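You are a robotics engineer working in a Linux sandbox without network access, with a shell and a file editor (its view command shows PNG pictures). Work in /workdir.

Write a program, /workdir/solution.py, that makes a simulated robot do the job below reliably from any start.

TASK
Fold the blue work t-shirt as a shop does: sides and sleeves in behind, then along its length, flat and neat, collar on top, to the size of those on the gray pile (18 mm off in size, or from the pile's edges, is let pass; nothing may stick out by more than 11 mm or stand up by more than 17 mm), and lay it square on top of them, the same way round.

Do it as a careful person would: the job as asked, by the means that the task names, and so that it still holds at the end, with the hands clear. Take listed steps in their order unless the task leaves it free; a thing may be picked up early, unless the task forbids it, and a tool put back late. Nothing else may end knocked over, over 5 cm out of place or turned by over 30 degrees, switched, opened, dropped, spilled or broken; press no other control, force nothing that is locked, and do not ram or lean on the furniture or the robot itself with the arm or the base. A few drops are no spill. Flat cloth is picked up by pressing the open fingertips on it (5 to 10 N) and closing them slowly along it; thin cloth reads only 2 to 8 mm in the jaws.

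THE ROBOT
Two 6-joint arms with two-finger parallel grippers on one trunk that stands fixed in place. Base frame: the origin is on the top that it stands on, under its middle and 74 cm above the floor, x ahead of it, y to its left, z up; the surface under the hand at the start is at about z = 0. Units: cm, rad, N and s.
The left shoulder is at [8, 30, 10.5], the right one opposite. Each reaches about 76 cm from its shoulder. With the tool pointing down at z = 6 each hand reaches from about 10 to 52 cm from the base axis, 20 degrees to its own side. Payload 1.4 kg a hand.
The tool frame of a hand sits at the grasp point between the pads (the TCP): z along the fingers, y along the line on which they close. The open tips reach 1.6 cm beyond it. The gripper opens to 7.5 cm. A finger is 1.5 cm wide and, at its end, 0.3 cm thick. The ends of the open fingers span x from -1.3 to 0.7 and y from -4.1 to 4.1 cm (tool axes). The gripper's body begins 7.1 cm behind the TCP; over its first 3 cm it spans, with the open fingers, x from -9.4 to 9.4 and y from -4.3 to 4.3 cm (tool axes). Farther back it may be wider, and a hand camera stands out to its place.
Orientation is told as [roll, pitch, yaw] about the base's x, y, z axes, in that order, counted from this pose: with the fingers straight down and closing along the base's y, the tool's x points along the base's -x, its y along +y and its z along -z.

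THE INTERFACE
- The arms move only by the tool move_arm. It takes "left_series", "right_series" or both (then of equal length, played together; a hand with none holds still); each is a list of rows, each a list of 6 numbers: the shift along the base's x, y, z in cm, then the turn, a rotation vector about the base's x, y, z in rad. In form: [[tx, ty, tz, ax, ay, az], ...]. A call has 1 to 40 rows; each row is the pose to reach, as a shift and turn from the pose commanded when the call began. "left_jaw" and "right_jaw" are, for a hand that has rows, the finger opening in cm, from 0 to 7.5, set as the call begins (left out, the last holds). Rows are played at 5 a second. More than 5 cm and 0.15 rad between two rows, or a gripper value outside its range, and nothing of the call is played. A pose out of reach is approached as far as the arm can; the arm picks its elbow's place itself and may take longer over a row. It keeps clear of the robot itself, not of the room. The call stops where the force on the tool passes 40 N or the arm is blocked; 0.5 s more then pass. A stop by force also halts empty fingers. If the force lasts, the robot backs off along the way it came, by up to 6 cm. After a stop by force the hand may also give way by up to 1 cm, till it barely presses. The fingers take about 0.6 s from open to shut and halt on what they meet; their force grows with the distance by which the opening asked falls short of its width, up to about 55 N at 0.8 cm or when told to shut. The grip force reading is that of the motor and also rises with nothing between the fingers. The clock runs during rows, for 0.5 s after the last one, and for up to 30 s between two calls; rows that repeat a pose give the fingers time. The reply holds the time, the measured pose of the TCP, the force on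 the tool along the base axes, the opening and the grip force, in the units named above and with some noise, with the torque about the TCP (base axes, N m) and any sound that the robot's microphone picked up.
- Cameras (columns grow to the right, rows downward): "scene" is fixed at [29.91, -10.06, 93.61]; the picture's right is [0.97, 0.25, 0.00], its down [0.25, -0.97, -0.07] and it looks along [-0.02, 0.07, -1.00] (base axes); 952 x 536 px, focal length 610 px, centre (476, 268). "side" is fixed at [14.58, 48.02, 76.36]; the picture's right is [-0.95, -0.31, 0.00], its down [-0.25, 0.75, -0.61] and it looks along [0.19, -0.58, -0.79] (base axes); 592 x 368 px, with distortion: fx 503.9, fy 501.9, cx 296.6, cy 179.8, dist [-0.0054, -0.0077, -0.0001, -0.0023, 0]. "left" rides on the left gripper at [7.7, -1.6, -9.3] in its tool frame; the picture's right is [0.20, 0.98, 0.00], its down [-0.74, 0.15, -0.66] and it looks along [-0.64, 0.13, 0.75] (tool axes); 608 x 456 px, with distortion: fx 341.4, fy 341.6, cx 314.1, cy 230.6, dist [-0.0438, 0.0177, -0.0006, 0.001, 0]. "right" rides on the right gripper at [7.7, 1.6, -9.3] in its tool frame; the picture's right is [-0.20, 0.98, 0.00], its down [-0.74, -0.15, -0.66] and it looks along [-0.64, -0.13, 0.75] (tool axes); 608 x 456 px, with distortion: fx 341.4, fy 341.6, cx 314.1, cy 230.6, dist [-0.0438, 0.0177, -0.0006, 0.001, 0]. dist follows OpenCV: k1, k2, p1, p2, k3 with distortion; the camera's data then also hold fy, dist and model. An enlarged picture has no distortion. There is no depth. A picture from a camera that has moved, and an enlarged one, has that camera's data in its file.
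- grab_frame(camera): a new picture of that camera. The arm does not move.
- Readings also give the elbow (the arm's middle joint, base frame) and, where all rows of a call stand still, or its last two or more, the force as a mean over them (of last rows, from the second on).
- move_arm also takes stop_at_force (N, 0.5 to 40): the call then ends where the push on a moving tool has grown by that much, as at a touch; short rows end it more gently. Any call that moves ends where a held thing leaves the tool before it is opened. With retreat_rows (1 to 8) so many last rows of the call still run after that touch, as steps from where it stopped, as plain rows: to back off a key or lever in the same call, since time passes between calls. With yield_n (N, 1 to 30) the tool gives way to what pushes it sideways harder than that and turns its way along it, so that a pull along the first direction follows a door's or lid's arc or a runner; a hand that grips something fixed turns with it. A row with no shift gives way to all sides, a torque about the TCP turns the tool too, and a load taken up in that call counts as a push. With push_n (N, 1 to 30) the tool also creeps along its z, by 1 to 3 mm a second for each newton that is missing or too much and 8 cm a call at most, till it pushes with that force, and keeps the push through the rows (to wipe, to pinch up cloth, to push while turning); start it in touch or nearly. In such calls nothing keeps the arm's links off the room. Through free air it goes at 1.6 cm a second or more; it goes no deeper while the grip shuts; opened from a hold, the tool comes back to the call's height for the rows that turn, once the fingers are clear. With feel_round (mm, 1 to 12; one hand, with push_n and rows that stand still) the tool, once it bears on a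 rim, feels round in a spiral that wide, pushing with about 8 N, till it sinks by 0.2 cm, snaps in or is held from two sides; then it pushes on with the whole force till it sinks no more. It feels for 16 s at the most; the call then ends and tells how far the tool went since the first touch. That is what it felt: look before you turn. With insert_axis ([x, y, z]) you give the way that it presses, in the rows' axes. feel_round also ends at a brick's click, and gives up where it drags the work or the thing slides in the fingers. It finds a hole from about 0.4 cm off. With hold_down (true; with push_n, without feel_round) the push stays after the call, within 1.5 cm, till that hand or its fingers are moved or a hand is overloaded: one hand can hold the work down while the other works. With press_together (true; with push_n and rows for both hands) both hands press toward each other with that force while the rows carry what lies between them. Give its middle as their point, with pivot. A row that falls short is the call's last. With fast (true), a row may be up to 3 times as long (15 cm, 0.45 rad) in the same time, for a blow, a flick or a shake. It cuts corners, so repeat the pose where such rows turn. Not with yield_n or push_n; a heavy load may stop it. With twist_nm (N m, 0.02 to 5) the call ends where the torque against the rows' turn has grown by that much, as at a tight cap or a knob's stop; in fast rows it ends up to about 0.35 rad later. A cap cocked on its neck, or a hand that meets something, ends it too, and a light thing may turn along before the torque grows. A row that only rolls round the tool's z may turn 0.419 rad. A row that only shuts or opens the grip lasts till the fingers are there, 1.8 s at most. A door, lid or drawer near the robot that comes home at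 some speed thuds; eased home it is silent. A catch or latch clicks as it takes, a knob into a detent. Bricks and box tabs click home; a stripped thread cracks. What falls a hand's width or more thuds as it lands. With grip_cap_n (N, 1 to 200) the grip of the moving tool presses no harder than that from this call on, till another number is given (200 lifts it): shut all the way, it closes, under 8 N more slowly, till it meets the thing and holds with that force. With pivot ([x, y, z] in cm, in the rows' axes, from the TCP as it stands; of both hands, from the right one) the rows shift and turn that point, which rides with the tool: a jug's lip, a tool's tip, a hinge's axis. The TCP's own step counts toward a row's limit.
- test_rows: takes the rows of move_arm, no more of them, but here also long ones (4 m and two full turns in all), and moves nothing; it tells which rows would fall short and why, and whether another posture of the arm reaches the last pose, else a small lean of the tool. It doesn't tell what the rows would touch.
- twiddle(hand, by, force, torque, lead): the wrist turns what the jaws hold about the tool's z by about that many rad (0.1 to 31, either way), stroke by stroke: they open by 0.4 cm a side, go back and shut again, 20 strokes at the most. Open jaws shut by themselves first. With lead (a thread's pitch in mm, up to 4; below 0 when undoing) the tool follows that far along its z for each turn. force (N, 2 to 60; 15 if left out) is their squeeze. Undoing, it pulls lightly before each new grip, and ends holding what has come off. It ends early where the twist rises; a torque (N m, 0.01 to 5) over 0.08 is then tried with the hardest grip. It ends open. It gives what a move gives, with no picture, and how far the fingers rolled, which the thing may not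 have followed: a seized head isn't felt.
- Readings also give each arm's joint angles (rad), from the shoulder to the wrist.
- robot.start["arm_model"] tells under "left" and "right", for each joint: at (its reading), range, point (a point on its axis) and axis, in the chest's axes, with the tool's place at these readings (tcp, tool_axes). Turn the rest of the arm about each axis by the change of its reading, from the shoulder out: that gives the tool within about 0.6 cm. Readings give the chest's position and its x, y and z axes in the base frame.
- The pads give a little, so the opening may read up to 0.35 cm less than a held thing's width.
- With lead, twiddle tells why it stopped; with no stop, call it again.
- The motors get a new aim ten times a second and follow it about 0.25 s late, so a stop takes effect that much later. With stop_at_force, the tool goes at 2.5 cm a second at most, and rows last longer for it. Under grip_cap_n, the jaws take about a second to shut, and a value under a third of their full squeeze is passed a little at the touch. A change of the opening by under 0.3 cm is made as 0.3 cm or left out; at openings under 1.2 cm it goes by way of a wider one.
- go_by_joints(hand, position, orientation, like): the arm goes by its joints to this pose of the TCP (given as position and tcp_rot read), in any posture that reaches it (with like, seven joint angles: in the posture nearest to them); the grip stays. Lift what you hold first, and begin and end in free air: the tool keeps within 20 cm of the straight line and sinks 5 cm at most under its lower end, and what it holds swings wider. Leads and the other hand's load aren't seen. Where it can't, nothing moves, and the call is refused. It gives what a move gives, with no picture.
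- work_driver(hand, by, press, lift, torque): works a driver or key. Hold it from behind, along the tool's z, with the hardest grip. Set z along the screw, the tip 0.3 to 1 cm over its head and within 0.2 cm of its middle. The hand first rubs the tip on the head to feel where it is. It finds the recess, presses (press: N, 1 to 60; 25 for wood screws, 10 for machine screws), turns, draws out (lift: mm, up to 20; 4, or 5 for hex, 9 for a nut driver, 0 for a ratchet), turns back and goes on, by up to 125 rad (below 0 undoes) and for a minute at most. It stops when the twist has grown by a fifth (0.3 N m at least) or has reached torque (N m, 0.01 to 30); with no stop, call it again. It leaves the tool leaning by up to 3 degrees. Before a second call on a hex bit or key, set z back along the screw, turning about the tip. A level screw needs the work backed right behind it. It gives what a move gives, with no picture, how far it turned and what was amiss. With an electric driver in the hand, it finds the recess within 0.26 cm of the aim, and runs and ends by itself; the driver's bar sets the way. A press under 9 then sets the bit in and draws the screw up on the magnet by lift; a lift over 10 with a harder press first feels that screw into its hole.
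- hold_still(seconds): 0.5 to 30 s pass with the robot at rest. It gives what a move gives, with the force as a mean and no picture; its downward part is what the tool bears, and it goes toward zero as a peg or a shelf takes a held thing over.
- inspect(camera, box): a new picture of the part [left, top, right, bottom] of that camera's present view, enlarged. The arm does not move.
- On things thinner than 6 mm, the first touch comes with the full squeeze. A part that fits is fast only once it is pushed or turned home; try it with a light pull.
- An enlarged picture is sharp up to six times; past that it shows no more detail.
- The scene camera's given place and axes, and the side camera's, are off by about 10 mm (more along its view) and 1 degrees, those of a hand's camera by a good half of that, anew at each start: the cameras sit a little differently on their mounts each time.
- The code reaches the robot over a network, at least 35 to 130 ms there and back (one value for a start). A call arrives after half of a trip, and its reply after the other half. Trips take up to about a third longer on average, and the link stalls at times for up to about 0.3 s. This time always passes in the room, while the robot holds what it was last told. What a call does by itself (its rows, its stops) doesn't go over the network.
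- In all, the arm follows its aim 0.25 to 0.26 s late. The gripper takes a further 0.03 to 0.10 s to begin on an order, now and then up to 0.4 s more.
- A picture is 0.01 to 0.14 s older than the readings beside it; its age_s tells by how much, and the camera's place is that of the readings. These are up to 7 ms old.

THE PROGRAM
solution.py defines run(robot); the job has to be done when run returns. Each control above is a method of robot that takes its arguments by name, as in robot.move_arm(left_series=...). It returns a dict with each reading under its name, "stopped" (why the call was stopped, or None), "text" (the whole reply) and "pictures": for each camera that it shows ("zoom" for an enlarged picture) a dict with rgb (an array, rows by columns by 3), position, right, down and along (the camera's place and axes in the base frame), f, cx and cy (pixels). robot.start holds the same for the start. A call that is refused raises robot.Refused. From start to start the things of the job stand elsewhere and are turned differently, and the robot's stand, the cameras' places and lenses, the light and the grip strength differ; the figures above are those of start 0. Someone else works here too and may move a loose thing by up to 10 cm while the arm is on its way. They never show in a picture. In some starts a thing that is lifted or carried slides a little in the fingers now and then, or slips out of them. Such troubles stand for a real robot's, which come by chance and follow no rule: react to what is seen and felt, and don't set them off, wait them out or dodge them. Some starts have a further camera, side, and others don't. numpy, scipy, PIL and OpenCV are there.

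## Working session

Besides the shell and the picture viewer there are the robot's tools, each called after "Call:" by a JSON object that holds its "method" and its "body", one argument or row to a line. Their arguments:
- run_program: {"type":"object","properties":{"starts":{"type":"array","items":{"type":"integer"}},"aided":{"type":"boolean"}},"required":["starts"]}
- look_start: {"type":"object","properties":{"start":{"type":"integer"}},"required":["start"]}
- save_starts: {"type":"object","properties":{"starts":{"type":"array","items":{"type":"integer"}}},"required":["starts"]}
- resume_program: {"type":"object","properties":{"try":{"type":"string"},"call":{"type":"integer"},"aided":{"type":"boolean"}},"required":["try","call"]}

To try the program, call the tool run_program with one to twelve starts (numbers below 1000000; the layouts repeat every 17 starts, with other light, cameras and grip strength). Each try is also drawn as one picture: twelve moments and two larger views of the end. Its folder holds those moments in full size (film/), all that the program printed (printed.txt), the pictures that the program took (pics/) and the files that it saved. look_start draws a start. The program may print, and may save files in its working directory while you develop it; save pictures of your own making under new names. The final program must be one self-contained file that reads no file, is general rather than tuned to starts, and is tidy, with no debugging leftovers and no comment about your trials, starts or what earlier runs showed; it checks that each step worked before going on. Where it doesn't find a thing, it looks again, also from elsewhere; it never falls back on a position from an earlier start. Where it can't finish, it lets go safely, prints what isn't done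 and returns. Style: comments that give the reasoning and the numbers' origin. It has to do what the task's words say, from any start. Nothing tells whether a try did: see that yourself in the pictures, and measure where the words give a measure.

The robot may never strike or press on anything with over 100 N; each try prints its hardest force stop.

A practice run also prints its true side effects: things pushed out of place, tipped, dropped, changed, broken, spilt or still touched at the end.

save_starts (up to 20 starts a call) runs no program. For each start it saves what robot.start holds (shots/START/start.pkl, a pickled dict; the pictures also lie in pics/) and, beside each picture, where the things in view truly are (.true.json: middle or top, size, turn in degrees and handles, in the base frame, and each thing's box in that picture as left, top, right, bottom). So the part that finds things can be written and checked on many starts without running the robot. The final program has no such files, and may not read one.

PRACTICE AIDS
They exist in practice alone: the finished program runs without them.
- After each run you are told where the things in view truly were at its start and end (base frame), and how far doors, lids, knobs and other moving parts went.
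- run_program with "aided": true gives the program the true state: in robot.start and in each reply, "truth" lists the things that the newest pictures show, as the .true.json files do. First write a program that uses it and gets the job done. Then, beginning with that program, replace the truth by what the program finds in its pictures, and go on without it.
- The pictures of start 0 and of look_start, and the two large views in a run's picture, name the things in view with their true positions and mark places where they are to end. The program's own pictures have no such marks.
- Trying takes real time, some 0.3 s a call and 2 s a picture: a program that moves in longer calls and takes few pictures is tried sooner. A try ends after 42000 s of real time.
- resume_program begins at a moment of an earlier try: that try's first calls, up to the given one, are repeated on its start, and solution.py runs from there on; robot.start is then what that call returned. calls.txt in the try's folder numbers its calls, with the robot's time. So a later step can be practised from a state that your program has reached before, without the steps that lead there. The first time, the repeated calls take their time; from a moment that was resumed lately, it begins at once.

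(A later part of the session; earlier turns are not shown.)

```bash
cd /workdir; cat src/1_base.py src/2_arm.py src/4_arms.py
```

```text
import cv2
import numpy as np
from scipy.linalg import block_diag
from scipy.ndimage import map_coordinates
from scipy.spatial.transform import Rotation

HANDS = ("left", "right")
LEFT, RIGHT = 0, 1
rad = np.radians


class GiveUp(Exception):
    """The job cannot go on; the text says why."""


# ---------------------------------------------------------------- plane geometry
# A pose is (x, y, heading).  Its own axes are (along the heading, to the left of it).

def unit(angle):
    return np.stack([np.cos(angle), np.sin(angle)], -1)


def heading(vector):
    return np.arctan2(vector[..., 1], vector[..., 0])


def wrap(angle):
    return (angle + np.pi) % (2 * np.pi) - np.pi


def axes(angle):
    return np.array([unit(angle), unit(angle + np.pi / 2)])


def to_base(pose, points):
    return pose[:2] + np.asarray(points, float) @ axes(pose[2])


def to_own(pose, points):
    return (np.asarray(points, float) - pose[:2]) @ axes(pose[2]).T


def shifted(pose, offset):
    """The pose, moved along its own axes."""
    return np.r_[to_base(pose, offset), pose[2]]


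def outside(polygon, points):
    """Distance of each point from an anticlockwise polygon, negative within it."""
    side = np.roll(polygon, -1, 0) - polygon
    reach = points[:, None] - polygon
    along = np.clip((reach * side).sum(-1) / ((side * side).sum(-1) + 1e-9), 0, 1)
    distance = np.linalg.norm(reach - along[..., None] * side, axis=-1).min(1)
    winding = wrap(np.diff(heading(reach), append=heading(reach[:, :1]))).sum(1)
    return np.where(abs(winding) > np.pi, -distance, distance)


def robust_fit(residuals, spread, widths):
    """Parameters (prior: 0 +- spread) that bring the residuals, in pixels, to zero.

    Each pass ignores what lies well beyond its width, so the fit goes from coarse to fine.
    Neighbouring edge points err together, so six of them count as one.
    """
    spread = np.asarray(spread, float)
    x, eye = np.zeros(len(spread)), np.eye(len(spread))
    for width in widths:
        now = residuals(x * spread)
        slope = np.stack([(residuals((x + 0.01 * e) * spread) - now) * 100 for e in eye], 1)
        weight = 1 / (1 + (now / width) ** 2) ** 2 / width ** 2 / 6
        x -= np.linalg.solve(slope.T @ (weight[:, None] * slope) + eye, slope.T @ (weight * now) + x)
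    return x * spread, residuals(x * spread)


# ---------------------------------------------------------------- the arms
# A hand's state is (x, y, z, yaw, tilt, lean).  x, y, z is the point between the fingertips.
# A pinch raises a ridge of cloth in the direction yaw; the hand's camera is on the other side.
# tilt points the fingers to the left of the ridge, lean points them along it.

TIP = 1.7                                     # shut fingertips beyond the TCP
DOWN = np.diag([-1.0, 1.0, -1.0])             # the tool's axes at roll = pitch = yaw = 0
# Lengths and ranges are those of robot.start["arm_model"].
FEET = np.array([[6.0, 30.0], [6.0, -30.0]])  # the upright first axes
SHOULDER = np.array([2.0, 10.5])              # outward from that axis, and up
UPPER_ARM, FOREARM, FOREARM_CRANK, WRIST_LINK = 26.4, 25.22, 0.2403, 7.4
WRIST = np.array([-4.4, 0.0, -16.5])          # where the last two axes meet, in the tool's axes
# Balls (x, y, z, radius) that cover the right gripper, in its tool's axes; the left is mirrored.
HAND_BALLS = np.array([
    [-4.4, 0, -16.5, 4.2], [-4.4, 0, -12, 3.6], [-5.5, 0, -8.2, 4], [-2, 0, -8.2, 4],  # body
    [8.6, 1.7, -10.4, 2.2], [3.5, 1, -11, 1.5],                                        # camera
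    [-7.3, 3.2, -6.7, 2.3], [-7.3, -3.2, -6.7, 2.3], [-3.6, 3, -4.2, 2.2], [-3.6, -3, -4.2, 2.2],
    [-0.7, 2.5, -1, 1.8], [-0.7, -2.5, -1, 1.8]])                                      # fingers
RADII = np.r_[HAND_BALLS[:, 3], 4.3, [4.5] * 6]  # then the wrist's motor and the two long links
CAMERA_BALL, WRIST_BALLS = 4, [0, 1, 2, 12]
ELBOW_X = -5.5      # keeps the elbow within the table's back edge, where there is a wall


def tool_axes(state):
    """The tool's x, y and z as columns."""
    (cy, ct, cl), (sy, st, sl) = (np.moveaxis(f(state[..., 3:]), -1, 0) for f in (np.cos, np.sin))
    ridge = np.stack([cy, sy, 0 * cy], -1)
    closing = np.stack([-sy * ct, cy * ct, st], -1)
    down = np.stack([-sy * st, cy * st, -ct], -1)
    cl, sl = cl[..., None], sl[..., None]
    return np.stack([down * sl - ridge * cl, closing, down * cl + ridge * sl], -1)


def slack_turn(hand, tip, frame, slack):
    """Rotation vector from the read to the true hand, about the fingertips.

    slack holds the play of the three wrist joints, whose axes go round with the arm, and then the
    shift in x and y from the read to the true fingertips.
    """
    out = unit(heading(tip[..., :2] - FEET[hand]))
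    side = np.stack([-out[..., 1], out[..., 0], 0 * out[..., 0]], -1)
    fingers = frame[..., 2]
    return slack[0] * np.cross(fingers, side) + slack[1] * side + slack[2] * fingers


def command(hand, state, slack):
    """TCP and axes to ask for, so that the hand truly takes the state."""
    frame = tool_axes(state)
    turn = -slack_turn(hand, state[..., :3], frame, slack)
    frame = Rotation.from_rotvec(turn.reshape(-1, 3)).as_matrix().reshape(frame.shape) @ frame
    return state[..., :3] - np.r_[slack[3:], 0] - TIP * frame[..., 2], frame


def arm_shape(hand, state, slack):
    """Margins to the joints' ends (rad, or dm of reach), the balls, and points up the upper arm."""
    tcp, frame = command(hand, state, slack)
    wrist = tcp + frame @ WRIST
    away = wrist[..., :2] - FEET[hand]
    out, across = unit(heading(away)), unit(heading(away) + np.pi / 2)
    outward, sideways = ((d[..., None] * frame[..., :2, :]).sum(-2) for d in (out, across))
    pitch = np.arctan2(outward[..., 2], -frame[..., 2, 2])
    roll = np.arctan2(sideways[..., 0], sideways[..., 1])

    # Shoulder, elbow and wrist bend in one upright plane: (outward, up) from the shoulder.
    hub = np.stack([np.linalg.norm(away, axis=-1), wrist[..., 2]], -1) - SHOULDER
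    bend = hub + WRIST_LINK * unit(np.pi / 2 + pitch)
    spare = UPPER_ARM + FOREARM - np.linalg.norm(bend, axis=-1)
    span = UPPER_ARM + FOREARM - np.maximum(spare, 1e-6)

    def corner(a, b, opposite):
        return np.arccos(np.clip((a * a + b * b - opposite ** 2) / (2 * a * b), -1, 1))

    def in_room(points):
        points = np.stack(points, -2) + SHOULDER
        return np.concatenate([FEET[hand] + points[..., :1] * out[..., None, :], points[..., 1:]], -1)

    upper = heading(bend) + corner(UPPER_ARM, span, FOREARM)
    fore = upper - np.pi + corner(UPPER_ARM, FOREARM, span) - FOREARM_CRANK
    elbow = UPPER_ARM * unit(upper)
    crank = elbow + FOREARM * np.sin(FOREARM_CRANK) * unit(fore + np.pi / 2)
    gripper = HAND_BALLS[:, :3] * [1, 2 * hand - 1, 1] - [0, 0, TIP]
    balls = np.concatenate([
        state[..., None, :3] + gripper @ np.swapaxes(tool_axes(state), -1, -2),
        in_room([hub + 7.3 * unit(pitch), 0.7 * elbow, elbow]
                + [crank + k * (bend - crank) for k in (0.25, 0.5, 0.75, 1)])], -2)
    joints = [spare / 10, 1.535 - abs(np.pi / 2 - pitch + fore), 2.055 - abs(roll),
              (in_room([elbow, crank])[..., 0].min(-1) - ELBOW_X) / 20]
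    return joints, balls, in_room([0 * elbow - [2, 6]] + [k * elbow for k in np.linspace(0, 1, 7)])


def distances(a, b):
    squares = (a * a).sum(-1)[..., None] + (b * b).sum(-1)[..., None, :] - 2 * a @ np.swapaxes(b, -1, -2)
    return np.sqrt(np.maximum(squares, 0))


def margins(states, slack):
    """How far states (..., both hands, 6) are from each limit; 0.05 is about 3 degrees or 1 cm.

    The robot ends a call where it comes too near itself.  test_rows shows that it wants about
    7.5 cm between a hand and its own upper arm, 8 cm to the post at the origin, and 15 cm from a
    wrist to the other upper arm.  It doesn't allow for the hands' cameras; the balls do.
    """
    shapes = [arm_shape(hand, states[..., hand, :], slack[hand]) for hand in (LEFT, RIGHT)]
    found, count = [], len(HAND_BALLS)
    for hand, (joints, balls, upper_arm) in enumerate(shapes):
        under = np.minimum(states[..., hand, 2], 6)
        found += joints + [
            ((distances(balls[..., :count, :], upper_arm).min(-1) - RADII[:count]).min(-1) - 7.5) / 20,
            ((np.linalg.norm(balls[..., :2], axis=-1) - RADII).min(-1) - 8) / 20,
            (distances(balls[..., WRIST_BALLS, :], shapes[1 - hand][2]).min((-1, -2)) - 15) / 40,
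            (balls[..., CAMERA_BALL, 2] - under - 2.5) / 10]
    between = distances(shapes[LEFT][1], shapes[RIGHT][1]) - RADII - RADII[:, None]
    return np.stack(found + [between.min((-1, -2)) / 20], -1)


def settle(rows, stiffness, slack):
    """Change yaw, tilt and lean of the rows (n, both hands, 6) as little as keeps all margins.

    stiffness is the cost of changing each angle.  Changes are also kept smooth from row to row.
    """
    rows = np.array(rows, float)
    count = len(rows)
    stiffness = np.broadcast_to(stiffness, (count, 2, 3)).ravel()
    steps = np.diff(np.eye(count), axis=0)
    cost = np.kron(steps.T @ steps, np.diag([10.0, 3.0, 20.0] * 2)) + np.diag(stiffness)
    probes = np.zeros((7, 1, 2, 6))
    probes[1:, ..., 3:] = 0.005 * np.eye(6).reshape(6, 1, 2, 3)

    def changed(change):
        return rows + np.concatenate([np.zeros((count, 2, 3)), change.reshape(count, 2, 3)], -1)

    def lack(states, weight):
        return weight * 0.015 * np.logaddexp(0, (0.05 - margins(states, slack)) / 0.015)

    # Gauss-Newton steps, each cut to its best length, with the margins made ever more binding.
    change = np.zeros(6 * count)
    for weight in np.minimum(np.geomspace(1, 100, 16), 15):
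        near = lack(changed(change) + probes, weight)
        slope = np.moveaxis((near[1:] - near[0]) / 0.005, 0, -1)
        gradient = np.einsum("nki,nk->ni", slope, near[0]).ravel() + cost @ change
        step = np.linalg.solve(cost + block_diag(*(np.swapaxes(slope, 1, 2) @ slope + 0.1 * np.eye(6))), gradient)
        tries = change - np.outer([0, 0.1, 0.25, 0.5, 1, 1.5], step)
        lacks = lack(np.array([changed(t) for t in tries]), weight)
        change = tries[np.argmin((lacks ** 2).sum((1, 2)) + ((tries @ cost) * tries).sum(1))]
    return changed(change)


def paced(way, step, turn=0.085):
    """Rows through the way's states, about step cm or turn rad apart, eased at both ends."""
    way = np.asarray(way, float)
    legs = np.diff(way, axis=0)
    lengths = np.maximum(np.linalg.norm(legs[..., :3], axis=-1) / step,
                         np.linalg.norm(legs[..., 3:], axis=-1) / turn).max(1)
    marks = np.r_[0, np.cumsum(lengths + 1e-6)]
    shares = np.ones(int(np.ceil(marks[-1])) + (marks[-1] > 1))
    shares[[0, -1]] = 0.5
    at = np.r_[0, np.cumsum(shares)] / shares.sum() * marks[-1]
    columns = [np.interp(at, marks, column) for column in way.reshape(len(way), -1).T]
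    return np.stack(columns, 1).reshape(-1, 2, 6)


# ---------------------------------------------------------------- moving

BOTH = [LEFT, RIGHT]
# Two places beside the work, from which the hands hide none of it.
PARKED = np.array([[[24, 52, 14, rad(30), 0, 0], [29, -48, 12, rad(10), 0, 0]],
                   [[17, 57, 14, rad(60), 0, 0], [27, -55, 14, rad(-20), 0, 0]]])
EMPTY = 0.12    # a single layer of cloth, doubled by the pinch, reads 0.17 cm


class Arms:
    """Plays rows of states for both hands, and takes pictures."""

    def __init__(self, robot):
        self.robot, self.last = robot, robot.start
        self.sent = [self.read(hand) for hand in BOTH]
        self.learn(np.zeros((3, 6)), np.zeros((2, 5)))

    def learn(self, mounts, slack):
        self.mounts, self.slack = mounts, slack
        self.aim = self.states(self.sent)

    def read(self, hand):
        turn = Rotation.from_euler("xyz", self.last[HANDS[hand] + "_tcp_rot"])
        return np.array(self.last[HANDS[hand] + "_position"]), turn.as_matrix() @ DOWN

    def states(self, poses):
        """The true states that belong to two TCPs with their axes, as the robot counts them."""
        found = []
        for hand, (tcp, frame) in enumerate(poses):
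            tip, slack = tcp + TIP * frame[:, 2], self.slack[hand]
            turn = Rotation.from_rotvec(slack_turn(hand, tip, frame, slack)) * Rotation.from_matrix(frame @ DOWN)
            yaw, tilt, lean = turn.as_euler("ZXY") * [1, 1, -1]
            outward = heading(tip[:2] - FEET[hand])
            found.append(np.r_[tip + np.r_[slack[3:], 0], outward + wrap(yaw - outward), tilt, lean])
        return np.array(found)

    def where(self):
        return self.states([self.read(hand) for hand in BOTH])

    def widths(self):
        return np.array([self.last[name + "_gripper_width"] for name in HANDS])

    def look(self, camera):
        picture = self.robot.grab_frame(camera=camera)["pictures"][camera]
        balls = [arm_shape(hand, state, self.slack[hand])[1] for hand, state in enumerate(self.where())]
        if camera not in HANDS:
            return View(picture, balls).correct(self.mounts, self.slack)
        hand = HANDS.index(camera)
        tcp, frame = self.read(hand)
        view = View(picture, balls, hand, tcp + TIP * frame[:, 2], frame, self.widths()[hand])
        return view.correct(self.mounts, self.slack)

    def play(self, rows, **options):
        """Go through the rows, the first of which stands for the present aim.  False if cut short."""
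        rows = np.concatenate([self.aim[None], rows[1:]])
        # A row may be 5 cm and 0.15 rad long; longer ones are divided.
        frames = tool_axes(rows)
        turns = np.arccos(np.clip(((frames[1:] * frames[:-1]).sum((-1, -2)) - 1) / 2, -1, 1))
        lengths = np.maximum(np.linalg.norm(np.diff(rows[..., :3], axis=0), axis=-1) / 4.7, turns / 0.14)
        parts = 1 + lengths.max(1).astype(int)
        rows = np.concatenate([np.linspace(a, b, n + 1)[1:] for a, b, n in zip(rows, rows[1:], parts)])
        for call in np.array_split(rows, (len(rows) + 39) // 40):
            series, ends = {}, []
            for hand, (start, start_frame) in enumerate(self.sent):
                tcp, frame = command(hand, call[:, hand], self.slack[hand])
                turn = Rotation.from_matrix(frame @ start_frame.T).as_rotvec()
                series[HANDS[hand] + "_series"] = np.c_[tcp - start, turn].round(5).tolist()
                ends.append((tcp[-1], frame[-1]))
            self.last = self.robot.move_arm(**series, **options)
            self.sent, self.aim = ends, call[-1].copy()
            if self.last["stopped"] or "out of reach" in self.last["text"]:
                self.sent, self.aim = [self.read(hand) for hand in BOTH], self.where()
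                return False
        return True

    def go(self, goal, step=4.4, **options):
        count = int(np.linalg.norm((goal - self.aim)[:, :3], axis=1).max() / step) + 2
        return self.play(np.linspace(self.aim, goal, count), **options)

    def at_height(self, hands, z, states=None):
        states = np.array(self.aim if states is None else states)
        states[hands, 2] = z
        return states

    def reachable(self, states):
        return settle([states], [1, 0.3, 0.3], self.slack)[0]

    def steer(self, way, step):
        """Rows from the present aim along the way, within the arms' limits."""
        rows = paced([self.aim, *way], step)
        stiffness = np.tile([1, 0.3, 0.6], (len(rows), 2, 1))
        stiffness[0] = 1e4
        return settle(rows, stiffness, self.slack)

    def travel(self, goal, height=10, **options):
        """Empty hands go straight up, across at least at that height, and down to the goal."""
        for attempt in range(3):
            start, end = (self.at_height(BOTH, np.maximum(s[:, 2], height), s) for s in (self.aim, goal))
            # If they were in each other's way, one goes after the other.
            first = [np.array([start[LEFT], end[RIGHT]]), np.array([end[LEFT], start[RIGHT]])]
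            rows = paced([self.aim, start, *first[:attempt][-1:], end, goal], 4.2, 0.11)
            stiffness = np.full((len(rows), 1, 1), 0.05)
            stiffness[[0, -1]] = 1e4
            self.play(settle(rows, stiffness, self.slack), **options)
            if abs((self.aim - goal) * [1, 1, 1, 8, 8, 8]).max() < 1:
                return
        raise GiveUp("the hands' way is blocked")

    def set_jaws(self, hands, opening):
        self.go(self.aim, grip_cap_n=40, **jaws(hands, opening))
        for _ in range(3):
            if abs(self.widths()[hands] - opening).max() > 1.6:
                self.go(self.aim)

    def press(self, hands, floor, force):
        """Set the fingertips on cloth that lies at about the height floor, with that force.

        Friction spoils the force readings, so the arm's own give is used: it presses with
        225 / r newtons for each cm that its aim lies too deep, r cm from its first axis.
        """
        self.go(self.at_height(hands, floor - 0.7), step=1.7)
        here = self.where()
        depth = here[:, 2] - force * np.linalg.norm(here[:, :2] - FEET, axis=1) / 225
        self.go(self.at_height(hands, depth[hands]))

    def pinch(self, hands, opening, floor, force, thickness):
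        """Pinch up cloth from just above it.  A hand that gets too few layers tries again, harder."""
        for attempt in range(3):
            if attempt:
                self.go(self.at_height(hands, floor + 1))
                self.set_jaws(hands, min(opening + attempt * 0.75, 7.5))
                self.go(self.at_height(hands, floor + 3))
            self.press(hands, floor, force + 1.5 * attempt)
            self.set_jaws(hands, 0)
            hands = [hand for hand in hands if self.widths()[hand] < thickness]
            if not hands:
                return
        if self.widths()[hands].min() < EMPTY:
            raise GiveUp("the fingers get no hold of the cloth")

    def carry(self, hands, rows):
        """Play the rows from the nearest one on, and go on after a stop while those hands hold cloth."""
        for _ in range(4):
            rows = rows[np.linalg.norm((rows - self.aim)[..., :3], axis=(1, 2)).argmin():]
            done = len(rows) < 2 or self.play(rows)
            if np.any(self.widths()[hands] < EMPTY):
                return False
            if done:
                return True
            rows = rows[1:]
        return False

    def let_go(self, opening):
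        """Open both hands and draw the fingers out along their own length."""
        self.set_jaws(BOTH, opening)
        back_off = np.c_[3 * tool_axes(self.aim)[..., 2], np.zeros((2, 3))]
        self.play(self.steer([self.aim - back_off], 3))


def jaws(hands, opening):
    return {HANDS[hand] + "_jaw": opening for hand in hands}
```

```bash
cd /workdir; cat src/3_vision.py; cat dev/debug.py dev/mk2.py
```

```text
# ---------------------------------------------------------------- the things
# Outlines are measured from pictures, in cm.  A shirt's heading runs from its collar to its hem,
# which on a folded one is from the collar to the fold.

# The spread shirt, from the back of its neck: collar point, shoulder, sleeve, armpit, hem.
HALF_SHIRT = np.array([[0, 0], [-0.15, 2.2], [-0.6, 4.3], [-1.65, 5.8], [-0.5, 6.85], [1.45, 12.1],
                       [3.45, 17.2], [9.55, 27.45], [10.55, 28.15], [20.25, 22.1], [18.65, 18.23],
                       [48.15, 18.23]])
SHIRT = np.vstack([HALF_SHIRT * [1, -1], HALF_SHIRT[:0:-1]])
SHIRT_Z = 0.3

# A gray folded shirt, from its middle; it fills 24.4 by 21.5 cm.
FOLDED = np.array([[10.9, -9.1], [11.6, -3.7], [11.8, 2.3], [11.3, 9.4], [9.3, 9.5], [5.3, 10.2],
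                   [-8.2, 10.3], [-9.8, 9.3], [-10.5, 5.7], [-11.8, 4.3], [-11, 0], [-11.6, -2.7],
                   [-11.6, -9.3], [-9.2, -9.3], [-8.3, -10.6], [2.7, -9.9], [8.7, -9.2]])
HALF_SIZE = np.array([12.2, 10.75])
PILE_GEAR = np.array([5.7, -0.7])              # the yellow print on the upper shirt
LOWER_SHIRT = np.array([-0.6, -0.4, rad(-3)])  # the lower shirt's pose in the upper one's axes
PILE_Z = 4.1


# ---------------------------------------------------------------- pictures

class View:
    """A picture, its camera, and what the robot itself hides in it."""

    def __init__(self, picture, balls, hand=None, tip=None, tool=None, opening=0.0):
        smooth = cv2.GaussianBlur(picture["rgb"].astype(np.float32), (0, 0), 1.0)
        red, green, blue = np.moveaxis(smooth, -1, 0)
        total = red + green + blue + 30    # shares ignore the exposure; 30 drowns the dark noise
        self.red, self.light, self.white = red, total, np.minimum(red, blue)
        self.blueness = (blue - red) / total    # 0.2 to 0.3 on the shirt, up to 0.13 on the post
        self.blue = self.blueness > 0.1
        self.yellow = (green - blue) / total > 0.17
        self.lens = np.array([[picture["f"], 0, picture["cx"]],
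                              [0, picture.get("fy", picture["f"]), picture["cy"]], [0, 0, 1.0]])
        self.distortion = np.array(picture.get("dist", np.zeros(5)), float)
        self.place = np.array(picture["position"], float)
        self.turn = Rotation.from_matrix(np.array([picture[k] for k in ("right", "down", "along")]).T)
        self.told = self.place, self.turn, tip, tool
        self.balls, self.hand, self.tip, self.tool, self.opening = balls, hand, tip, tool, opening

    def correct(self, mounts, slack):
        """Apply the mount's error (shift and turn; on a hand, in the tool's axes) and the wrist's."""
        place, turn, tip, tool = self.told
        frame, mount = (np.eye(3), mounts[2]) if self.hand is None else (tool, mounts[self.hand])
        self.place, self.turn = place + frame @ mount[:3], Rotation.from_rotvec(frame @ mount[3:]) * turn
        if self.hand is not None:
            wrist = Rotation.from_rotvec(slack_turn(self.hand, tip, tool, slack[self.hand]))
            self.tip, self.tool = tip + np.r_[slack[self.hand, 3:], 0], wrist.as_matrix() @ tool
            self.place, self.turn = self.tip + wrist.apply(self.place - tip), wrist * self.turn
        return self

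    def sights(self, pixels):
        """Lines of sight through the pixels, in the camera's axes."""
        if len(pixels) == 0:
            return np.zeros((0, 3))
        flat = cv2.undistortPoints(np.asarray(pixels, float)[:, None], self.lens, self.distortion)
        return np.c_[flat[:, 0], np.ones(len(pixels))]

    def on_level(self, sights, z):
        """Where the lines of sight cross height z, and the pixels per cm there."""
        rays = sights @ self.turn.as_matrix().T
        depth = (z - self.place[2]) / np.minimum(rays[:, 2], -0.01)
        return self.place[:2] + rays[:, :2] * depth[:, None], self.lens[0, 0] / depth

    def sights_to(self, points, z):
        seen = (np.c_[points, np.broadcast_to(z, len(points))] - self.place) @ self.turn.as_matrix()
        return seen / np.maximum(seen[:, 2:], 1e-3)

    def sample(self, image, points, z):
        """The image's values at base points (..., 2) at height z; NaN outside the picture."""
        sights = self.sights_to(points.reshape(-1, 2), z)
        sights = np.c_[np.clip(sights[:, :2], -1.5, 1.5), np.ones(len(sights))]
        pixels = cv2.projectPoints(sights, np.zeros(3), np.zeros(3), self.lens, self.distortion)[0]
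        values = map_coordinates(image.astype(np.float32), pixels[:, 0, ::-1].T, order=1, cval=np.nan)
        return values.reshape(points.shape[:-1])

    def clear(self, sights, room=2):
        """Which lines of sight pass the robot by, with so many cm of room."""
        rays = sights @ self.turn.as_matrix().T
        rays /= np.linalg.norm(rays, axis=1, keepdims=True)
        free = rays[:, 2] < -0.3
        for hand, balls in enumerate(self.balls):
            if hand == self.hand:
                # Its own fingers make a wedge in the tool's plane x = 0.7.
                eye, way = (self.place - self.tip) @ self.tool, rays @ self.tool
                hit = eye + way * ((0.7 - eye[0]) / np.minimum(way[:, :1], -1e-6))
                free &= (hit[:, 2] > 0.5) | (abs(abs(hit[:, 1]) - self.opening / 2) > 0.5 - hit[:, 2] / 3)
            else:
                miss = np.linalg.norm(np.cross(rays[:, None], balls - self.place), axis=-1)
                free &= (miss > RADII + room).all(1)
        return free

    def blue_edge(self):
        """Lines of sight to the blue cloth's edge, every third pixel, where nothing hides it."""
        mask = cv2.morphologyEx(self.blue.astype(np.uint8), cv2.MORPH_OPEN, np.ones((3, 3)))
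        mask = cv2.morphologyEx(mask, cv2.MORPH_CLOSE, np.ones((7, 7)))
        contours = cv2.findContours(mask, cv2.RETR_EXTERNAL, cv2.CHAIN_APPROX_NONE)[0]
        found, steps = [np.zeros((0, 3))], np.arange(-5, 7.1, 0.5)
        for contour in contours:
            points = contour[:, 0].astype(float)
            normals = unit(heading(np.roll(points, -4, 0) - np.roll(points, 4, 0)) + np.pi / 2)[::3]
            points = points[::3]

            def across(image, offsets):
                at = points[:, None] + normals[:, None] * offsets[:, None]
                return map_coordinates(image.astype(np.float32), [at[..., 1], at[..., 0]], order=1, cval=-1)

            if cv2.contourArea(contour) < 400 or np.percentile(across(self.blueness, steps[:1]), 70) < 0.16:
                continue
            # Colour is blurred more than brightness, so against the table the step in red is used.
            # A step more than 2.5 px out is the rim of a shadow.
            red = across(self.red, steps)
            shift = steps[np.diff(red).argmax(1)] + 0.25
            on_table = (red[:, -1] > 1.8 * red[:, 0] + 15) & (shift < 2.5)
            printed = (across(self.blue | self.yellow, np.arange(6, 20, 2)) > 0.5).sum(1) > 1
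            sights = self.sights(points + normals * (shift * on_table)[:, None])
            unhidden = np.where(on_table, self.clear(sights, 0), self.clear(sights))
            found.append(sights[(red.min(1) >= 0) & ~printed & unhidden])
        return np.vstack(found)

    def fingertips(self):
        """Line of sight to the hand's own shut fingertips, if they show against the cloth."""
        rows, columns = np.mgrid[-10:26, -20:21]
        wedge = (rows > 0) & (abs(columns) < 4.5 + 0.33 * rows)
        left, top = np.int32(self.lens[:2, 2] - [65, 95])    # they are some 45 px above the centre
        window = ~(self.blue | self.yellow)[top:top + 130, left:left + 130]
        fit = cv2.matchTemplate(window.astype(np.float32), wedge.astype(np.float32), cv2.TM_SQDIFF)
        misfit, _, (column, row), _ = cv2.minMaxLoc(fit)
        return self.sights([[left + column + 20, top + row + 10]] if misfit < 0.12 * wedge.size else [])

    def gears(self, z):
        """Middles of the yellow prints, taken to lie at height z, each with whether it is on blue."""
        mask = cv2.morphologyEx(self.yellow.astype(np.uint8), cv2.MORPH_OPEN, np.ones((3, 3)))
        for contour in cv2.findContours(mask, cv2.RETR_EXTERNAL, cv2.CHAIN_APPROX_NONE)[0]:
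            rim = self.on_level(self.sights(contour[:, 0]), z)[0]
            middle, radius = cv2.minEnclosingCircle(rim.astype(np.float32))
            if 2.5 < radius < 5.5 and in_work_area(rim).all():    # the print is 7.8 cm across
                around = self.sample(self.blue, middle + 5 * unit(np.arange(0, 6.3, 0.3)), z)
                yield np.array(middle), np.nansum(around) > 5


def in_work_area(points):
    """On the table before the robot; there are blue and yellow things elsewhere in the room."""
    return (points[:, 0] > 0) & (points[:, 0] < 72) & (abs(points[:, 1]) < 68)


def blue_outline(view, z):
    points = view.on_level(view.blue_edge(), z)[0]
    return points[in_work_area(points)]


def match(polygon, points, guess, widths=(4, 4, 2, 2, 1, 0.7, 0.7), spread=(20, 20, 1)):
    """The pose near guess that lays the polygon on the points, and the share that then fits."""
    own = to_own(guess, points)
    change, left = robust_fit(lambda x: outside(polygon, to_own(x, own)), spread, widths)
    return shifted(guess, change[:2]) + [0, 0, change[2]], np.mean(abs(left) < 1.5 * widths[-1])


def find_spread_shirt(view, polygon=SHIRT, enough=0.65):
    """The shirt's pose, tried from twelve headings, or None."""
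    points = blue_outline(view, SHIRT_Z)
    if len(points) < 60:
        return None
    middle = (points.min(0) + points.max(0)) / 2
    tries = [match(polygon, points[::5], np.r_[middle - [23, polygon[:, 1].mean()] @ axes(a), a],
                   (8, 8, 4, 4, 2, 2, 1)) for a in rad(np.arange(-150, 181, 30))]
    pose, share = match(polygon, points, max(tries, key=lambda t: t[1])[0])
    return np.r_[pose[:2], wrap(pose[2])] if share > enough else None


def calibrate(views, shirt):
    """Fit the shirt's pose, the cameras' mounts and the hands' slack to the shirt's known outline.

    The fingertips, which the hands' cameras see and the readings place, tie it all to the base.
    The spreads are the errors that the robot's description gives.  Returns pose, mounts (left,
    right, scene), slack and the share of the outline that fits.
    """
    edges = [view.blue_edge()[::2] for view in views]
    edges = [e[in_work_area(view.on_level(e, SHIRT_Z)[0])] for view, e in zip(views, edges)]
    tips = [(view, sight) for view in views if view.hand is not None for sight in view.fingertips()]

    def split(x):
        return shirt + x[:3], x[3:21].reshape(3, 6), x[21:].reshape(2, 5)

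    def residuals(x):
        pose, mounts, slack = split(x)
        points, scales = zip(*[v.correct(mounts, slack).on_level(e, SHIRT_Z) for v, e in zip(views, edges)])
        found = [outside(SHIRT, to_own(pose, np.vstack(points))) * np.concatenate(scales)]
        for view, sight in tips:
            tip = view.tip + view.tool @ [0.4, 0, 0]    # the tips' corner on the camera's side
            found.append(np.repeat(view.lens @ (view.sights_to([tip[:2]], tip[2])[0] - sight), 6))
        return np.concatenate(found)

    spread = ([3, 3, 0.04] + ([0.4] * 3 + [0.008] * 3) * 2 + [1, 1, 2] + [0.015] * 3
              + ([0.05] * 3 + [0.3] * 2) * 2)
    x, left = robust_fit(residuals, spread, (40, 40, 20, 15, 8, 8, 4, 4, 3, 3))
    return *split(x), np.mean(abs(left) < 4)


def pile_edges(view, upper, reach):
    """Where the pile's rim shows against the table, looked for within reach of where it is expected.

    Returns rows of: the rim's point and normal in the upper shirt's axes, and the point seen.
    Each shirt is taken as its outline at two heights.
    """
    sides = np.roll(FOLDED, -1, 0) - FOLDED
    counts = np.ceil(np.linalg.norm(sides, axis=1) / 0.7).astype(int)
    rim = np.vstack([p + np.outer((np.arange(n) + 0.5) / n, s) for p, s, n in zip(FOLDED, sides, counts)])
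    normals = np.repeat(unit(heading(sides) - np.pi / 2), counts, 0)
    lower = shifted(upper, LOWER_SHIRT[:2]) + [0, 0, LOWER_SHIRT[2]]
    levels = [(upper, 3.6), (upper, 2.7), (lower, 1.5), (lower, 0.5)]
    steps, found = np.arange(-reach, reach, 0.08), [np.zeros((0, 6))]
    for pose, z in levels:
        sights = view.sights_to(to_base(pose, rim), z)
        outermost = view.clear(sights)
        for other, other_z in levels:
            outermost &= outside(FOLDED, to_own(other, view.on_level(sights, other_z)[0])) > -0.01
        if outermost.any():
            points, out = rim[outermost], normals[outermost]
            across = to_base(pose, points[:, None] + out[:, None] * steps[:, None])
            light = view.sample(view.light, across, z)
            rise = np.nan_to_num(light[:, 4:] - light[:, :-4]) / np.nan_to_num(light, nan=1).max(1, keepdims=True)
            rows, best = np.arange(len(points)), rise.argmax(1) + 2
            near = abs(steps - steps[best, None]) < 0.6
            gray = np.where(near, view.sample(view.blue, across, z), 0).sum(1) < 1
            seen = np.c_[to_own(upper, to_base(pose, points)), out @ axes(pose[2] - upper[2]), across[rows, best]]
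            found.append(seen[gray & (rise.max(1) > 0.12)])
    return np.vstack(found)


def fit_pile(view, guess, spread, reaches):
    """The upper gray shirt's pose, and how many cm of rim bear it out."""
    def residuals(x):
        return ((to_own(guess + x, seen[:, 4:]) - seen[:, :2]) * seen[:, 2:4]).sum(1)

    pose = guess
    for reach in reaches:
        seen = pile_edges(view, pose, reach)
        change, left = robust_fit(residuals, spread, np.maximum(reach * np.array([0.6, 0.4, 0.25, 0.25]), 0.7))
        pose = guess + change
    return pose, 0.7 * np.sum(abs(left) < 0.45)


def best_pile(view, guesses, enough):
    """The pile's pose that most rim bears out, starting from the guesses; None if not enough does."""
    tries = sorted((fit_pile(view, guess, (1.5, 1.5, 0.2), (3, 1.5)) for guess in guesses), key=lambda t: t[1])
    tries = [fit_pile(view, pose, (3, 3, 0.3), (2, 1.5, 1)) for pose, _ in tries[-4:]]
    pose, support = max(tries, key=lambda t: t[1], default=(None, 0))
    return pose if support > enough else None


def find_pile(view):
    """The pile's pose, from the print that is not on blue and the rim round it, or None."""
    return best_pile(view, [np.r_[gear - PILE_GEAR @ axes(a), a] for gear, on_blue in view.gears(PILE_Z)
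                            if not on_blue for a in rad(np.arange(-160, 181, 20))], 30)


def pile_near(view, rough):
    """The pile's pose within about 3 cm of a rough one, or None; a side and a corner are enough."""
    return best_pile(view, rough + [[0, 0, 0], [2, 0, 0], [-2, 0, 0], [0, 2, 0], [0, -2, 0]], 15)


def side_line(points, side, start, end):
    """Line (slope, offset) through a side's points between start and end along the own x.

    Points within the line count for less: white lettering on an edge looks like a notch.
    """
    points = points[(points[:, 0] > start) & (points[:, 0] < end) & (points[:, 1] * side > 6)]
    if len(points) < 6 or np.ptp(points[:, 0]) < 0.3 * (end - start):
        return None
    line = np.polyfit(*points.T, 1)
    for _ in range(5):
        beyond = side * (points[:, 1] - np.polyval(line, points[:, 0]))
        line = np.polyfit(*points.T, 1, w=1 / (1 + np.maximum(beyond / 1.5, -beyond / 0.4) ** 2))
    return line


def square_up(points, pose, half_length):
    """Lay a rectangle on an outline, starting from pose.

    Its heading is the mean of the two sides' and the front edge's.  Returns the pose, the lines of
    the left, right and front edges in its axes, and its half length; or None if an edge is missing.
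    """
    for _ in range(4):
        own = to_own(pose, points)
        lines = [side_line(own, side, 4 - half_length, half_length - 1.5) for side in (1, -1)]
        lines.append(side_line(own[own[:, 0] > half_length - 4, ::-1], 1, -7.5, 7.5))
        back = own[(own[:, 0] < -6) & (abs(own[:, 1]) < 9), 0]
        if any(line is None for line in lines) or len(back) < 6:
            return None
        left, right, front = lines
        half_length = (front[1] - back.min()) / 2
        middle = [front[1] - half_length, (left[1] + right[1]) / 2]
        pose = np.r_[to_base(pose, middle), pose[2] + np.arctan((left[0] + right[0] - front[0]) / 3)]
    return pose, lines, half_length


def find_folded(view, z, near):
    """square_up() for the blue cloth, wherever it lies, heading within 45 degrees of near."""
    points = blue_outline(view, z)
    if len(points) < 40:
        return None
    angle = rad(cv2.minAreaRect(points.astype(np.float32))[2])
    angle = near + wrap(4 * (angle - near)) / 4
    own = points @ axes(angle).T
    middle = (own.min(0) + own.max(0)) / 2 @ axes(angle)
    return square_up(points, np.r_[middle, angle], np.ptp(own[:, 0]) / 2)


def lettering(view, near, z):
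    """The pose of the white lettering across the chest, which lies within 4 cm of near; or None."""
    grid = np.mgrid[-4:4:0.1, -7.5:7.5:0.1].reshape(2, -1).T
    white = np.nan_to_num(view.sample(view.white, to_base(near, grid), z))
    cloth, ink = np.percentile(white, [50, 98])
    points = grid[white > (cloth + ink) / 2]
    if ink < 1.6 * cloth or len(points) < 200:
        return None
    line = np.array([0, np.median(points[:, 0])])
    for width in (2, 1.2, 1):    # the letters are 1.3 cm high
        points = points[abs(points[:, 0] - np.polyval(line, points[:, 1])) < width]
        line = np.polyfit(points[:, 1], points[:, 0], 1)
    if np.ptp(points[:, 1]) < 9:
        return None
    middle = (points[:, 1].min() + points[:, 1].max()) / 2
    return shifted(near, [np.polyval(line, middle), middle]) - [0, 0, np.arctan(line[0])]


def folded_outline(view, pile):
    """The outline of the shirt that lies on the pile, which is near that pose.

    The camera sees its lowest layer on the near side and its highest on the far side; either way
    that is the height which puts the rim inmost.
    """
    sights, middle = view.blue_edge(), pile[None, :2]
    low, high = (view.on_level(sights, PILE_Z + layer)[0] for layer in (0.5, 1.9))
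    points = np.where(distances(low, middle) < distances(high, middle), low, high)
    return points[in_work_area(points)]


def as_polygon(points):
    """An outline round the origin as an anticlockwise polygon, with a corner every 6 degrees."""
    sectors = np.floor(heading(points) / rad(6))
    return np.array([np.median(points[sectors == sector], axis=0) for sector in np.unique(sectors)])


def find_shape(view, shape, guess):
    """The folded shirt's pose, from what shows of its known outline (a third will do), or None."""
    points = folded_outline(view, guess)
    if len(points) < 40:
        return None
    pose, share = match(shape, points, guess, (8, 8, 4, 4, 2, 1, 0.7, 0.7), (10, 10, 0.3))
    return pose if share > 0.6 else None




# ================================================================ practice hooks
import json, time, sys, traceback
np.set_printoptions(suppress=True, precision=2, linewidth=220)
V = dict(DEFAULT)
STAGE = ['s', 0]; T0 = time.time(); CALLS = [0]; LASTPILE = {}
def log(*a):
    with open('log.txt', 'a') as f: print(*a, file=f)
def snap(arms, *cams):
    for c in cams:
        try: arms.robot.grab_frame(camera=c)
        except arms.robot.Refused: pass
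class Spy:
    def __init__(s, r): s.r = r; s.start = s.last = r.start; s.Refused = r.Refused; s.arms = None; s.moved = True
    def move_arm(s, **a):
        o = s.last = s.r.move_arm(**a); CALLS[0] += 1; s.moved = True; return o
    def grab_frame(s, camera):
        if camera == 'side' and 'side' not in s.start['pictures'] and not RESUME: raise s.Refused('none')
        o = s.r.grab_frame(camera=camera); CALLS[0] += 1; p = o['pictures'][camera]
        STAGE[1] += s.moved; s.moved = False; tag = '%s%02d' % tuple(STAGE)
        cv2.imwrite(f'{tag}_{camera}.jpg', p['rgb'][..., ::-1], [1, 95])
        json.dump({**{k: np.asarray(v).tolist() for k, v in p.items() if k != 'rgb'}, 'truth': o.get('truth'), 'mounts': s.arms.mounts.tolist(), 'slack': s.arms.slack.tolist(),
                   'read': {k: np.asarray(v).tolist() for k, v in s.last.items() if k.startswith(('left', 'right'))}}, open(f'{tag}_{camera}.json', 'w'))
        for t in o.get('truth') or []:
            if 'blue' in t['name'] and camera == 'scene': log('  TRUTH', tag, CALLS[0], json.dumps({k: v for k, v in t.items() if k not in ('box', 'name')}))
            if 'gray' in t['name'] and LASTPILE.get(t['centre'][2] > 2) != (t['centre'], t['yaw']):
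                LASTPILE[t['centre'][2] > 2] = (t['centre'], t['yaw']); log('  PILE', tag, t['centre'], t['yaw'] - 90)
        return {k: v for k, v in o.items() if k != 'truth'}
_play = Arms.play
def play(self, rows, **kw):
    self.robot.arms = self; m = margins(np.asarray(rows), self.slack); want = np.array(rows[-1]); ok = _play(self, rows, **kw); o = self.last
    who = '<'.join(f.name for f in traceback.extract_stack()[-2:-5:-1])
    log(f"[{CALLS[0]}] {STAGE[0]} {who} n={len(rows)-1} t={o['t']:.1f} real={time.time()-T0:.0f}", '' if m.min() > 0 else f"!! margin {m.min():.2f} at {np.unravel_index(m.argmin(), m.shape)[0]}:{m.min(0).argmin()}")
    for h, x in enumerate(self.where()):
        if np.ptp(np.asarray(rows)[:, h], axis=0).max() > .05 or HANDS[h] + '_jaw' in kw:
            log('    ', HANDS[h], x[:3], np.degrees(x[3:]).round(), 'err', (x - want[h])[:3], 'F', o[HANDS[h] + '_ft_force'], 'w', o[HANDS[h] + '_gripper_width'])
    extra = [l for l in o['text'].split('\n') if not l.startswith(('left_', 'right_', 't:', 'chest', 'stops so far', 'left joints', 'right joints'))]; extra = [l.replace(' hand out of reach, approached as far as the arm can', '') for l in extra]
    if extra and extra != ['']: log('     !! TEXT', extra)
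    return ok
Arms.play = play
def staged(name, letter):
    f = globals()[name]
    def g(*a, **k):
        l = letter(*a) if callable(letter) else letter
        if l != STAGE[0]: STAGE[:] = [l, 0]
        return f(*a, **k)
    globals()[name] = g
staged('fold_side', lambda arms, side, *a: 'a' if side == FAR else 'b'); staged('fold_onto_pile', 'c')
_run = run
RESUME = {}
def run(robot):
    spy = Spy(robot)
    if robot.start['t'] > 0.01:
        RESUME.update(RES[min(RES, key=lambda k: abs(k - float(robot.start['pictures']['scene']['position'][0])))]); V.update(RESUME['V']); log(V)
        arms = spy.arms = Arms(spy); arms.learn(np.array(RESUME['mounts']), np.array(RESUME['slack']))
        aim = min((arms.reachable(p) for p in PARKED), key=lambda p: abs(p - arms.aim).max()); arms.aim = aim
        arms.sent = [command(h, aim[h], arms.slack[h]) for h in BOTH]; pile = np.array(RESUME['pile'])
        try: exec(RESUME['code'])
        except GiveUp as e: print('GiveUp', e)
        STAGE[:] = ['z', 0]; snap(arms, 'scene', 'side'); return
    V.update(VAR.get(round(float(robot.start['pictures']['scene']['position'][0]), 2), {})); log(V)
    try: _run(spy)
    except Exception: log('!! CRASH', traceback.format_exc()); raise
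    STAGE[:] = ['z', 0]; snap(spy.arms, 'scene', 'side')
import sys,json,glob,pickle,re,numpy as np
def mk(default,var={},res={}):
    V={};R={}
    for s,d in var.items():
        k=round(float(pickle.load(open(f'/workdir/shots/{s}/start.pkl','rb'))['pictures']['scene']['position'][0]),2); assert k not in V; V[k]=d
    for run,(code,d) in res.items():
        j=json.load(open(sorted(glob.glob(f'/workdir/runs/{run}/[gpd]0*_scene.json'))[0])); m=re.search(r'PILE \w+ \[([-\d.]+), ([-\d.]+), 3.\d\] ([-\d.]+)',open(f'/workdir/runs/{run}/log.txt').read())
        R[j['position'][0]]=dict(mounts=j['mounts'],slack=j['slack'],pile=[float(m[1]),float(m[2]),float(m[3])*np.pi/180],code=code,V=d)
    open('/workdir/solution.py','w').write(''.join(open(f).read() for f in sorted(glob.glob('/workdir/src/*.py')))+f'\nDEFAULT={default!r}\nVAR={V!r}\nRES={R!r}\n'+open('/workdir/dev/debug.py').read())
    print(list(var),list(res))
```

```bash
cd /workdir; cat dev/fx.py dev/crop2.py; ls runs; ls runs/031* | head -30
```

```text
# fx.py RUN : measures and factor effects
import sys,re,glob,os; sys.path.insert(0,'/workdir/dev'); from ev import *
R=[];C=[]
names='wsh wfold ysh yfold necky neckx foldx hemx hemdx hemw hemy slw slx top0 top | btop bslw'.split(); print('       ',' '.join('%5s'%n for n in names if n!='|'),' judge')
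for run in [r for a in sys.argv[1:] for r in sorted(glob.glob(f'/workdir/runs/{a}_start*'),key=lambda r:int(r.split('start')[1]))]:
    S=states(run); txt=open(run+'/log.txt').read(); code=re.search(r"'code': '(\w*)'",txt); code=code[1] if code else ''
    if 'e01' not in S: print(run,'none'); continue
    tag=os.environ.get('T') or max(t for t in S if t[0]=='e'); t,up,lo=S[tag]; F=frame(up[2]); f=lambda p:(np.array(p)[...,:2]-up[:2])@F.T
    c=f(t['corners']); c=c[np.lexsort((-np.sign(c[:,1]),np.sign(c[:,0])))]; o=f(t['own_corners']); n=f(t['neck'])
    b=S['b03'][0]; bo=np.array(b['own_corners'])[:,:2]; ax=np.array(b['centre'][:2])-b['neck'][:2]; ax/=np.linalg.norm(ax); bs=(bo[3]-bo[2])@[-ax[1],ax[0]]
    r=[c[0,1]-c[1,1],c[2,1]-c[3,1],c[:2,1].mean(),c[2:,1].mean(),n[1],n[0],c[2:,0].mean(),o[:2,0].mean(),o[1,0]-o[0,0],o[1,1]-o[0,1],o[:2,1].mean(),o[3,1]-o[2,1],o[2:,0].mean(),S['e01'][0]['top_z'],t['top_z'],b['top_z'],bs]
    j=re.search(r'JUDGE (.*)',txt); R.append(r); C.append(code); print('%3s    '%run.split('start')[1],' '.join('%5.1f'%x for x in r),np.array(j[1].strip('[]').split(),float) if j else '',code,txt.count('!!') or '')
R=np.array(R); print('mean   ',' '.join('%5.1f'%x for x in R.mean(0))); print('sd     ',' '.join('%5.1f'%x for x in R.std(0)))
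if len(set(C))>1:
    X=np.array([[int(k) for k in c] for c in C],float); B=np.linalg.lstsq(np.c_[X,np.ones(len(X))],R,rcond=None)[0]
    for i in range(X.shape[1]): print('f%d     '%i,' '.join('%5.1f'%x for x in B[i]))
# crop2.py out cols RUN:n,n:tag,tag  - rectified in the true pile's frame, with its box
exec(open('/workdir/dev/off.py').read())
sys.path.insert(0,'/workdir/dev'); from ev import states
def crop(run,tag,cam='scene',h=15,s=14):
    v=view2(run,tag,cam); S=states('/workdir/runs/'+run)
    if v is None: return np.zeros((2*h*s,2*h*s,3),np.uint8)
    k=max([t for t in S if t[0]==tag[0] and t<=tag] or [list(S)[-1]]); t,up,lo=S[k]; g=np.arange(-h,h,1/s); X,Y=np.meshgrid(-g,-g,indexing='ij'); P=to_base(up,np.stack([X,Y],-1))
    q=pix(v,P.reshape(-1,2),5.5).reshape(len(g),len(g),2).astype(np.float32); im=cv2.remap((255*(v.rgb[...,::-1]/255.)**.6).astype(np.uint8),q[...,0],q[...,1],cv2.INTER_CUBIC)
    cv2.rectangle(im,(int((h-10.75)*s),int((h-12.2)*s)),(int((h+10.75)*s),int((h+12.2)*s)),(0,255,0),1)
    cv2.putText(im,f'{run} {tag} {t["top_z"]}',(3,14),0,.5,(0,0,255),1); return im
if __name__=='__main__':
    sheet([crop(f'{r}_start{n}',*t.split('_')) for a in sys.argv[3:] for r,ns,ts in [a.split(':')] for n in ns.split(',') for t in ts.split(',')],int(sys.argv[2]),min(420,1800//int(sys.argv[2])),sys.argv[1])
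002_start0
003_start1
003_start14
003_start15
003_start2
003_start6
003_start9
004_start0
004_start1
004_start11
004_start12
004_start13
004_start16
004_start19
004_start2
004_start4
004_start5
004_start7
004_start8
005_start0
005_start1
005_start10
005_start12
005_start13
005_start16
005_start2
005_start4
005_start5
005_start7
005_start8
005_start9
006_start0
006_start1
006_start12
006_start16
006_start19
006_start2
006_start4
006_start5
007_start0
007_start1
007_start10
007_start12
007_start13
007_start16
007_start2
007_start4
007_start5
007_start7
007_start8
007_start9
008_start0
008_start1
008_start10
008_start11
008_start14
008_start15
008_start16
008_start2
008_start3
008_start6
008_start7
008_start8
009_start0
010_start0
010_start1
010_start2
010_start7
011_start0
011_start1
011_start10
011_start12
011_start14
011_start2
011_start3
011_start4
011_start5
011_start7
011_start8
011_start9
012_start0
012_start1
012_start10
012_start12
012_start14
012_start2
012_start3
012_start4
012_start5
012_start7
012_start8
012_start9
013_start0
014_start2
015_start0
016_start2
017_start0
018_start2
020_start0
020_start1
020_start10
020_start12
020_start14
020_start2
020_start4
020_start5
020_start6
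020_start7
020_start8
020_start9
021_start2
022_start2
023_start2
024_start0
024_start1
024_start10
024_start14
024_start15
024_start3
024_start4
024_start5
024_start6
024_start7
024_start8
024_start9
025_start11
025_start14
025_start15
025_start4
025_start7
026_start0
026_start1
026_start10
026_start14
026_start15
026_start3
026_start4
026_start5
026_start6
026_start7
026_start8
026_start9
027_start0
027_start10
027_start18
027_start21
027_start26
027_start28
027_start29
027_start3
027_start30
027_start33
027_start5
027_start6
028_start0
028_start1
028_start10
028_start14
028_start15
028_start16
028_start2
028_start3
028_start4
028_start5
028_start6
028_start8
029_start0
029_start1
029_start11
029_start12
029_start13
029_start15
029_start2
029_start3
029_start5
029_start7
029_start8
029_start9
030_start0
030_start1
030_start10
030_start11
030_start14
030_start15
030_start16
030_start2
030_start4
030_start6
030_start7
030_start9
031_start0
031_start1
031_start10
031_start12
031_start13
031_start14
031_start2
031_start3
031_start4
031_start5
031_start7
031_start8
runs/031_start0:
a01_scene.jpg
a01_scene.json
a02_scene.jpg
a02_scene.json
a03_scene.jpg
a03_scene.json
b01_scene.jpg
b01_scene.json
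b02_scene.jpg
b02_scene.json
b03_scene.jpg
b03_scene.json
c01_scene.jpg
c01_scene.json
c02_scene.jpg
c02_scene.json
c03_scene.jpg
c03_scene.json
c04_scene.jpg
c04_scene.json
c05_scene.jpg
c05_scene.json
c06_scene.jpg
c06_scene.json
c07_scene.jpg
c07_scene.json
calls.txt
e01_scene.jpg
e01_scene.json
```

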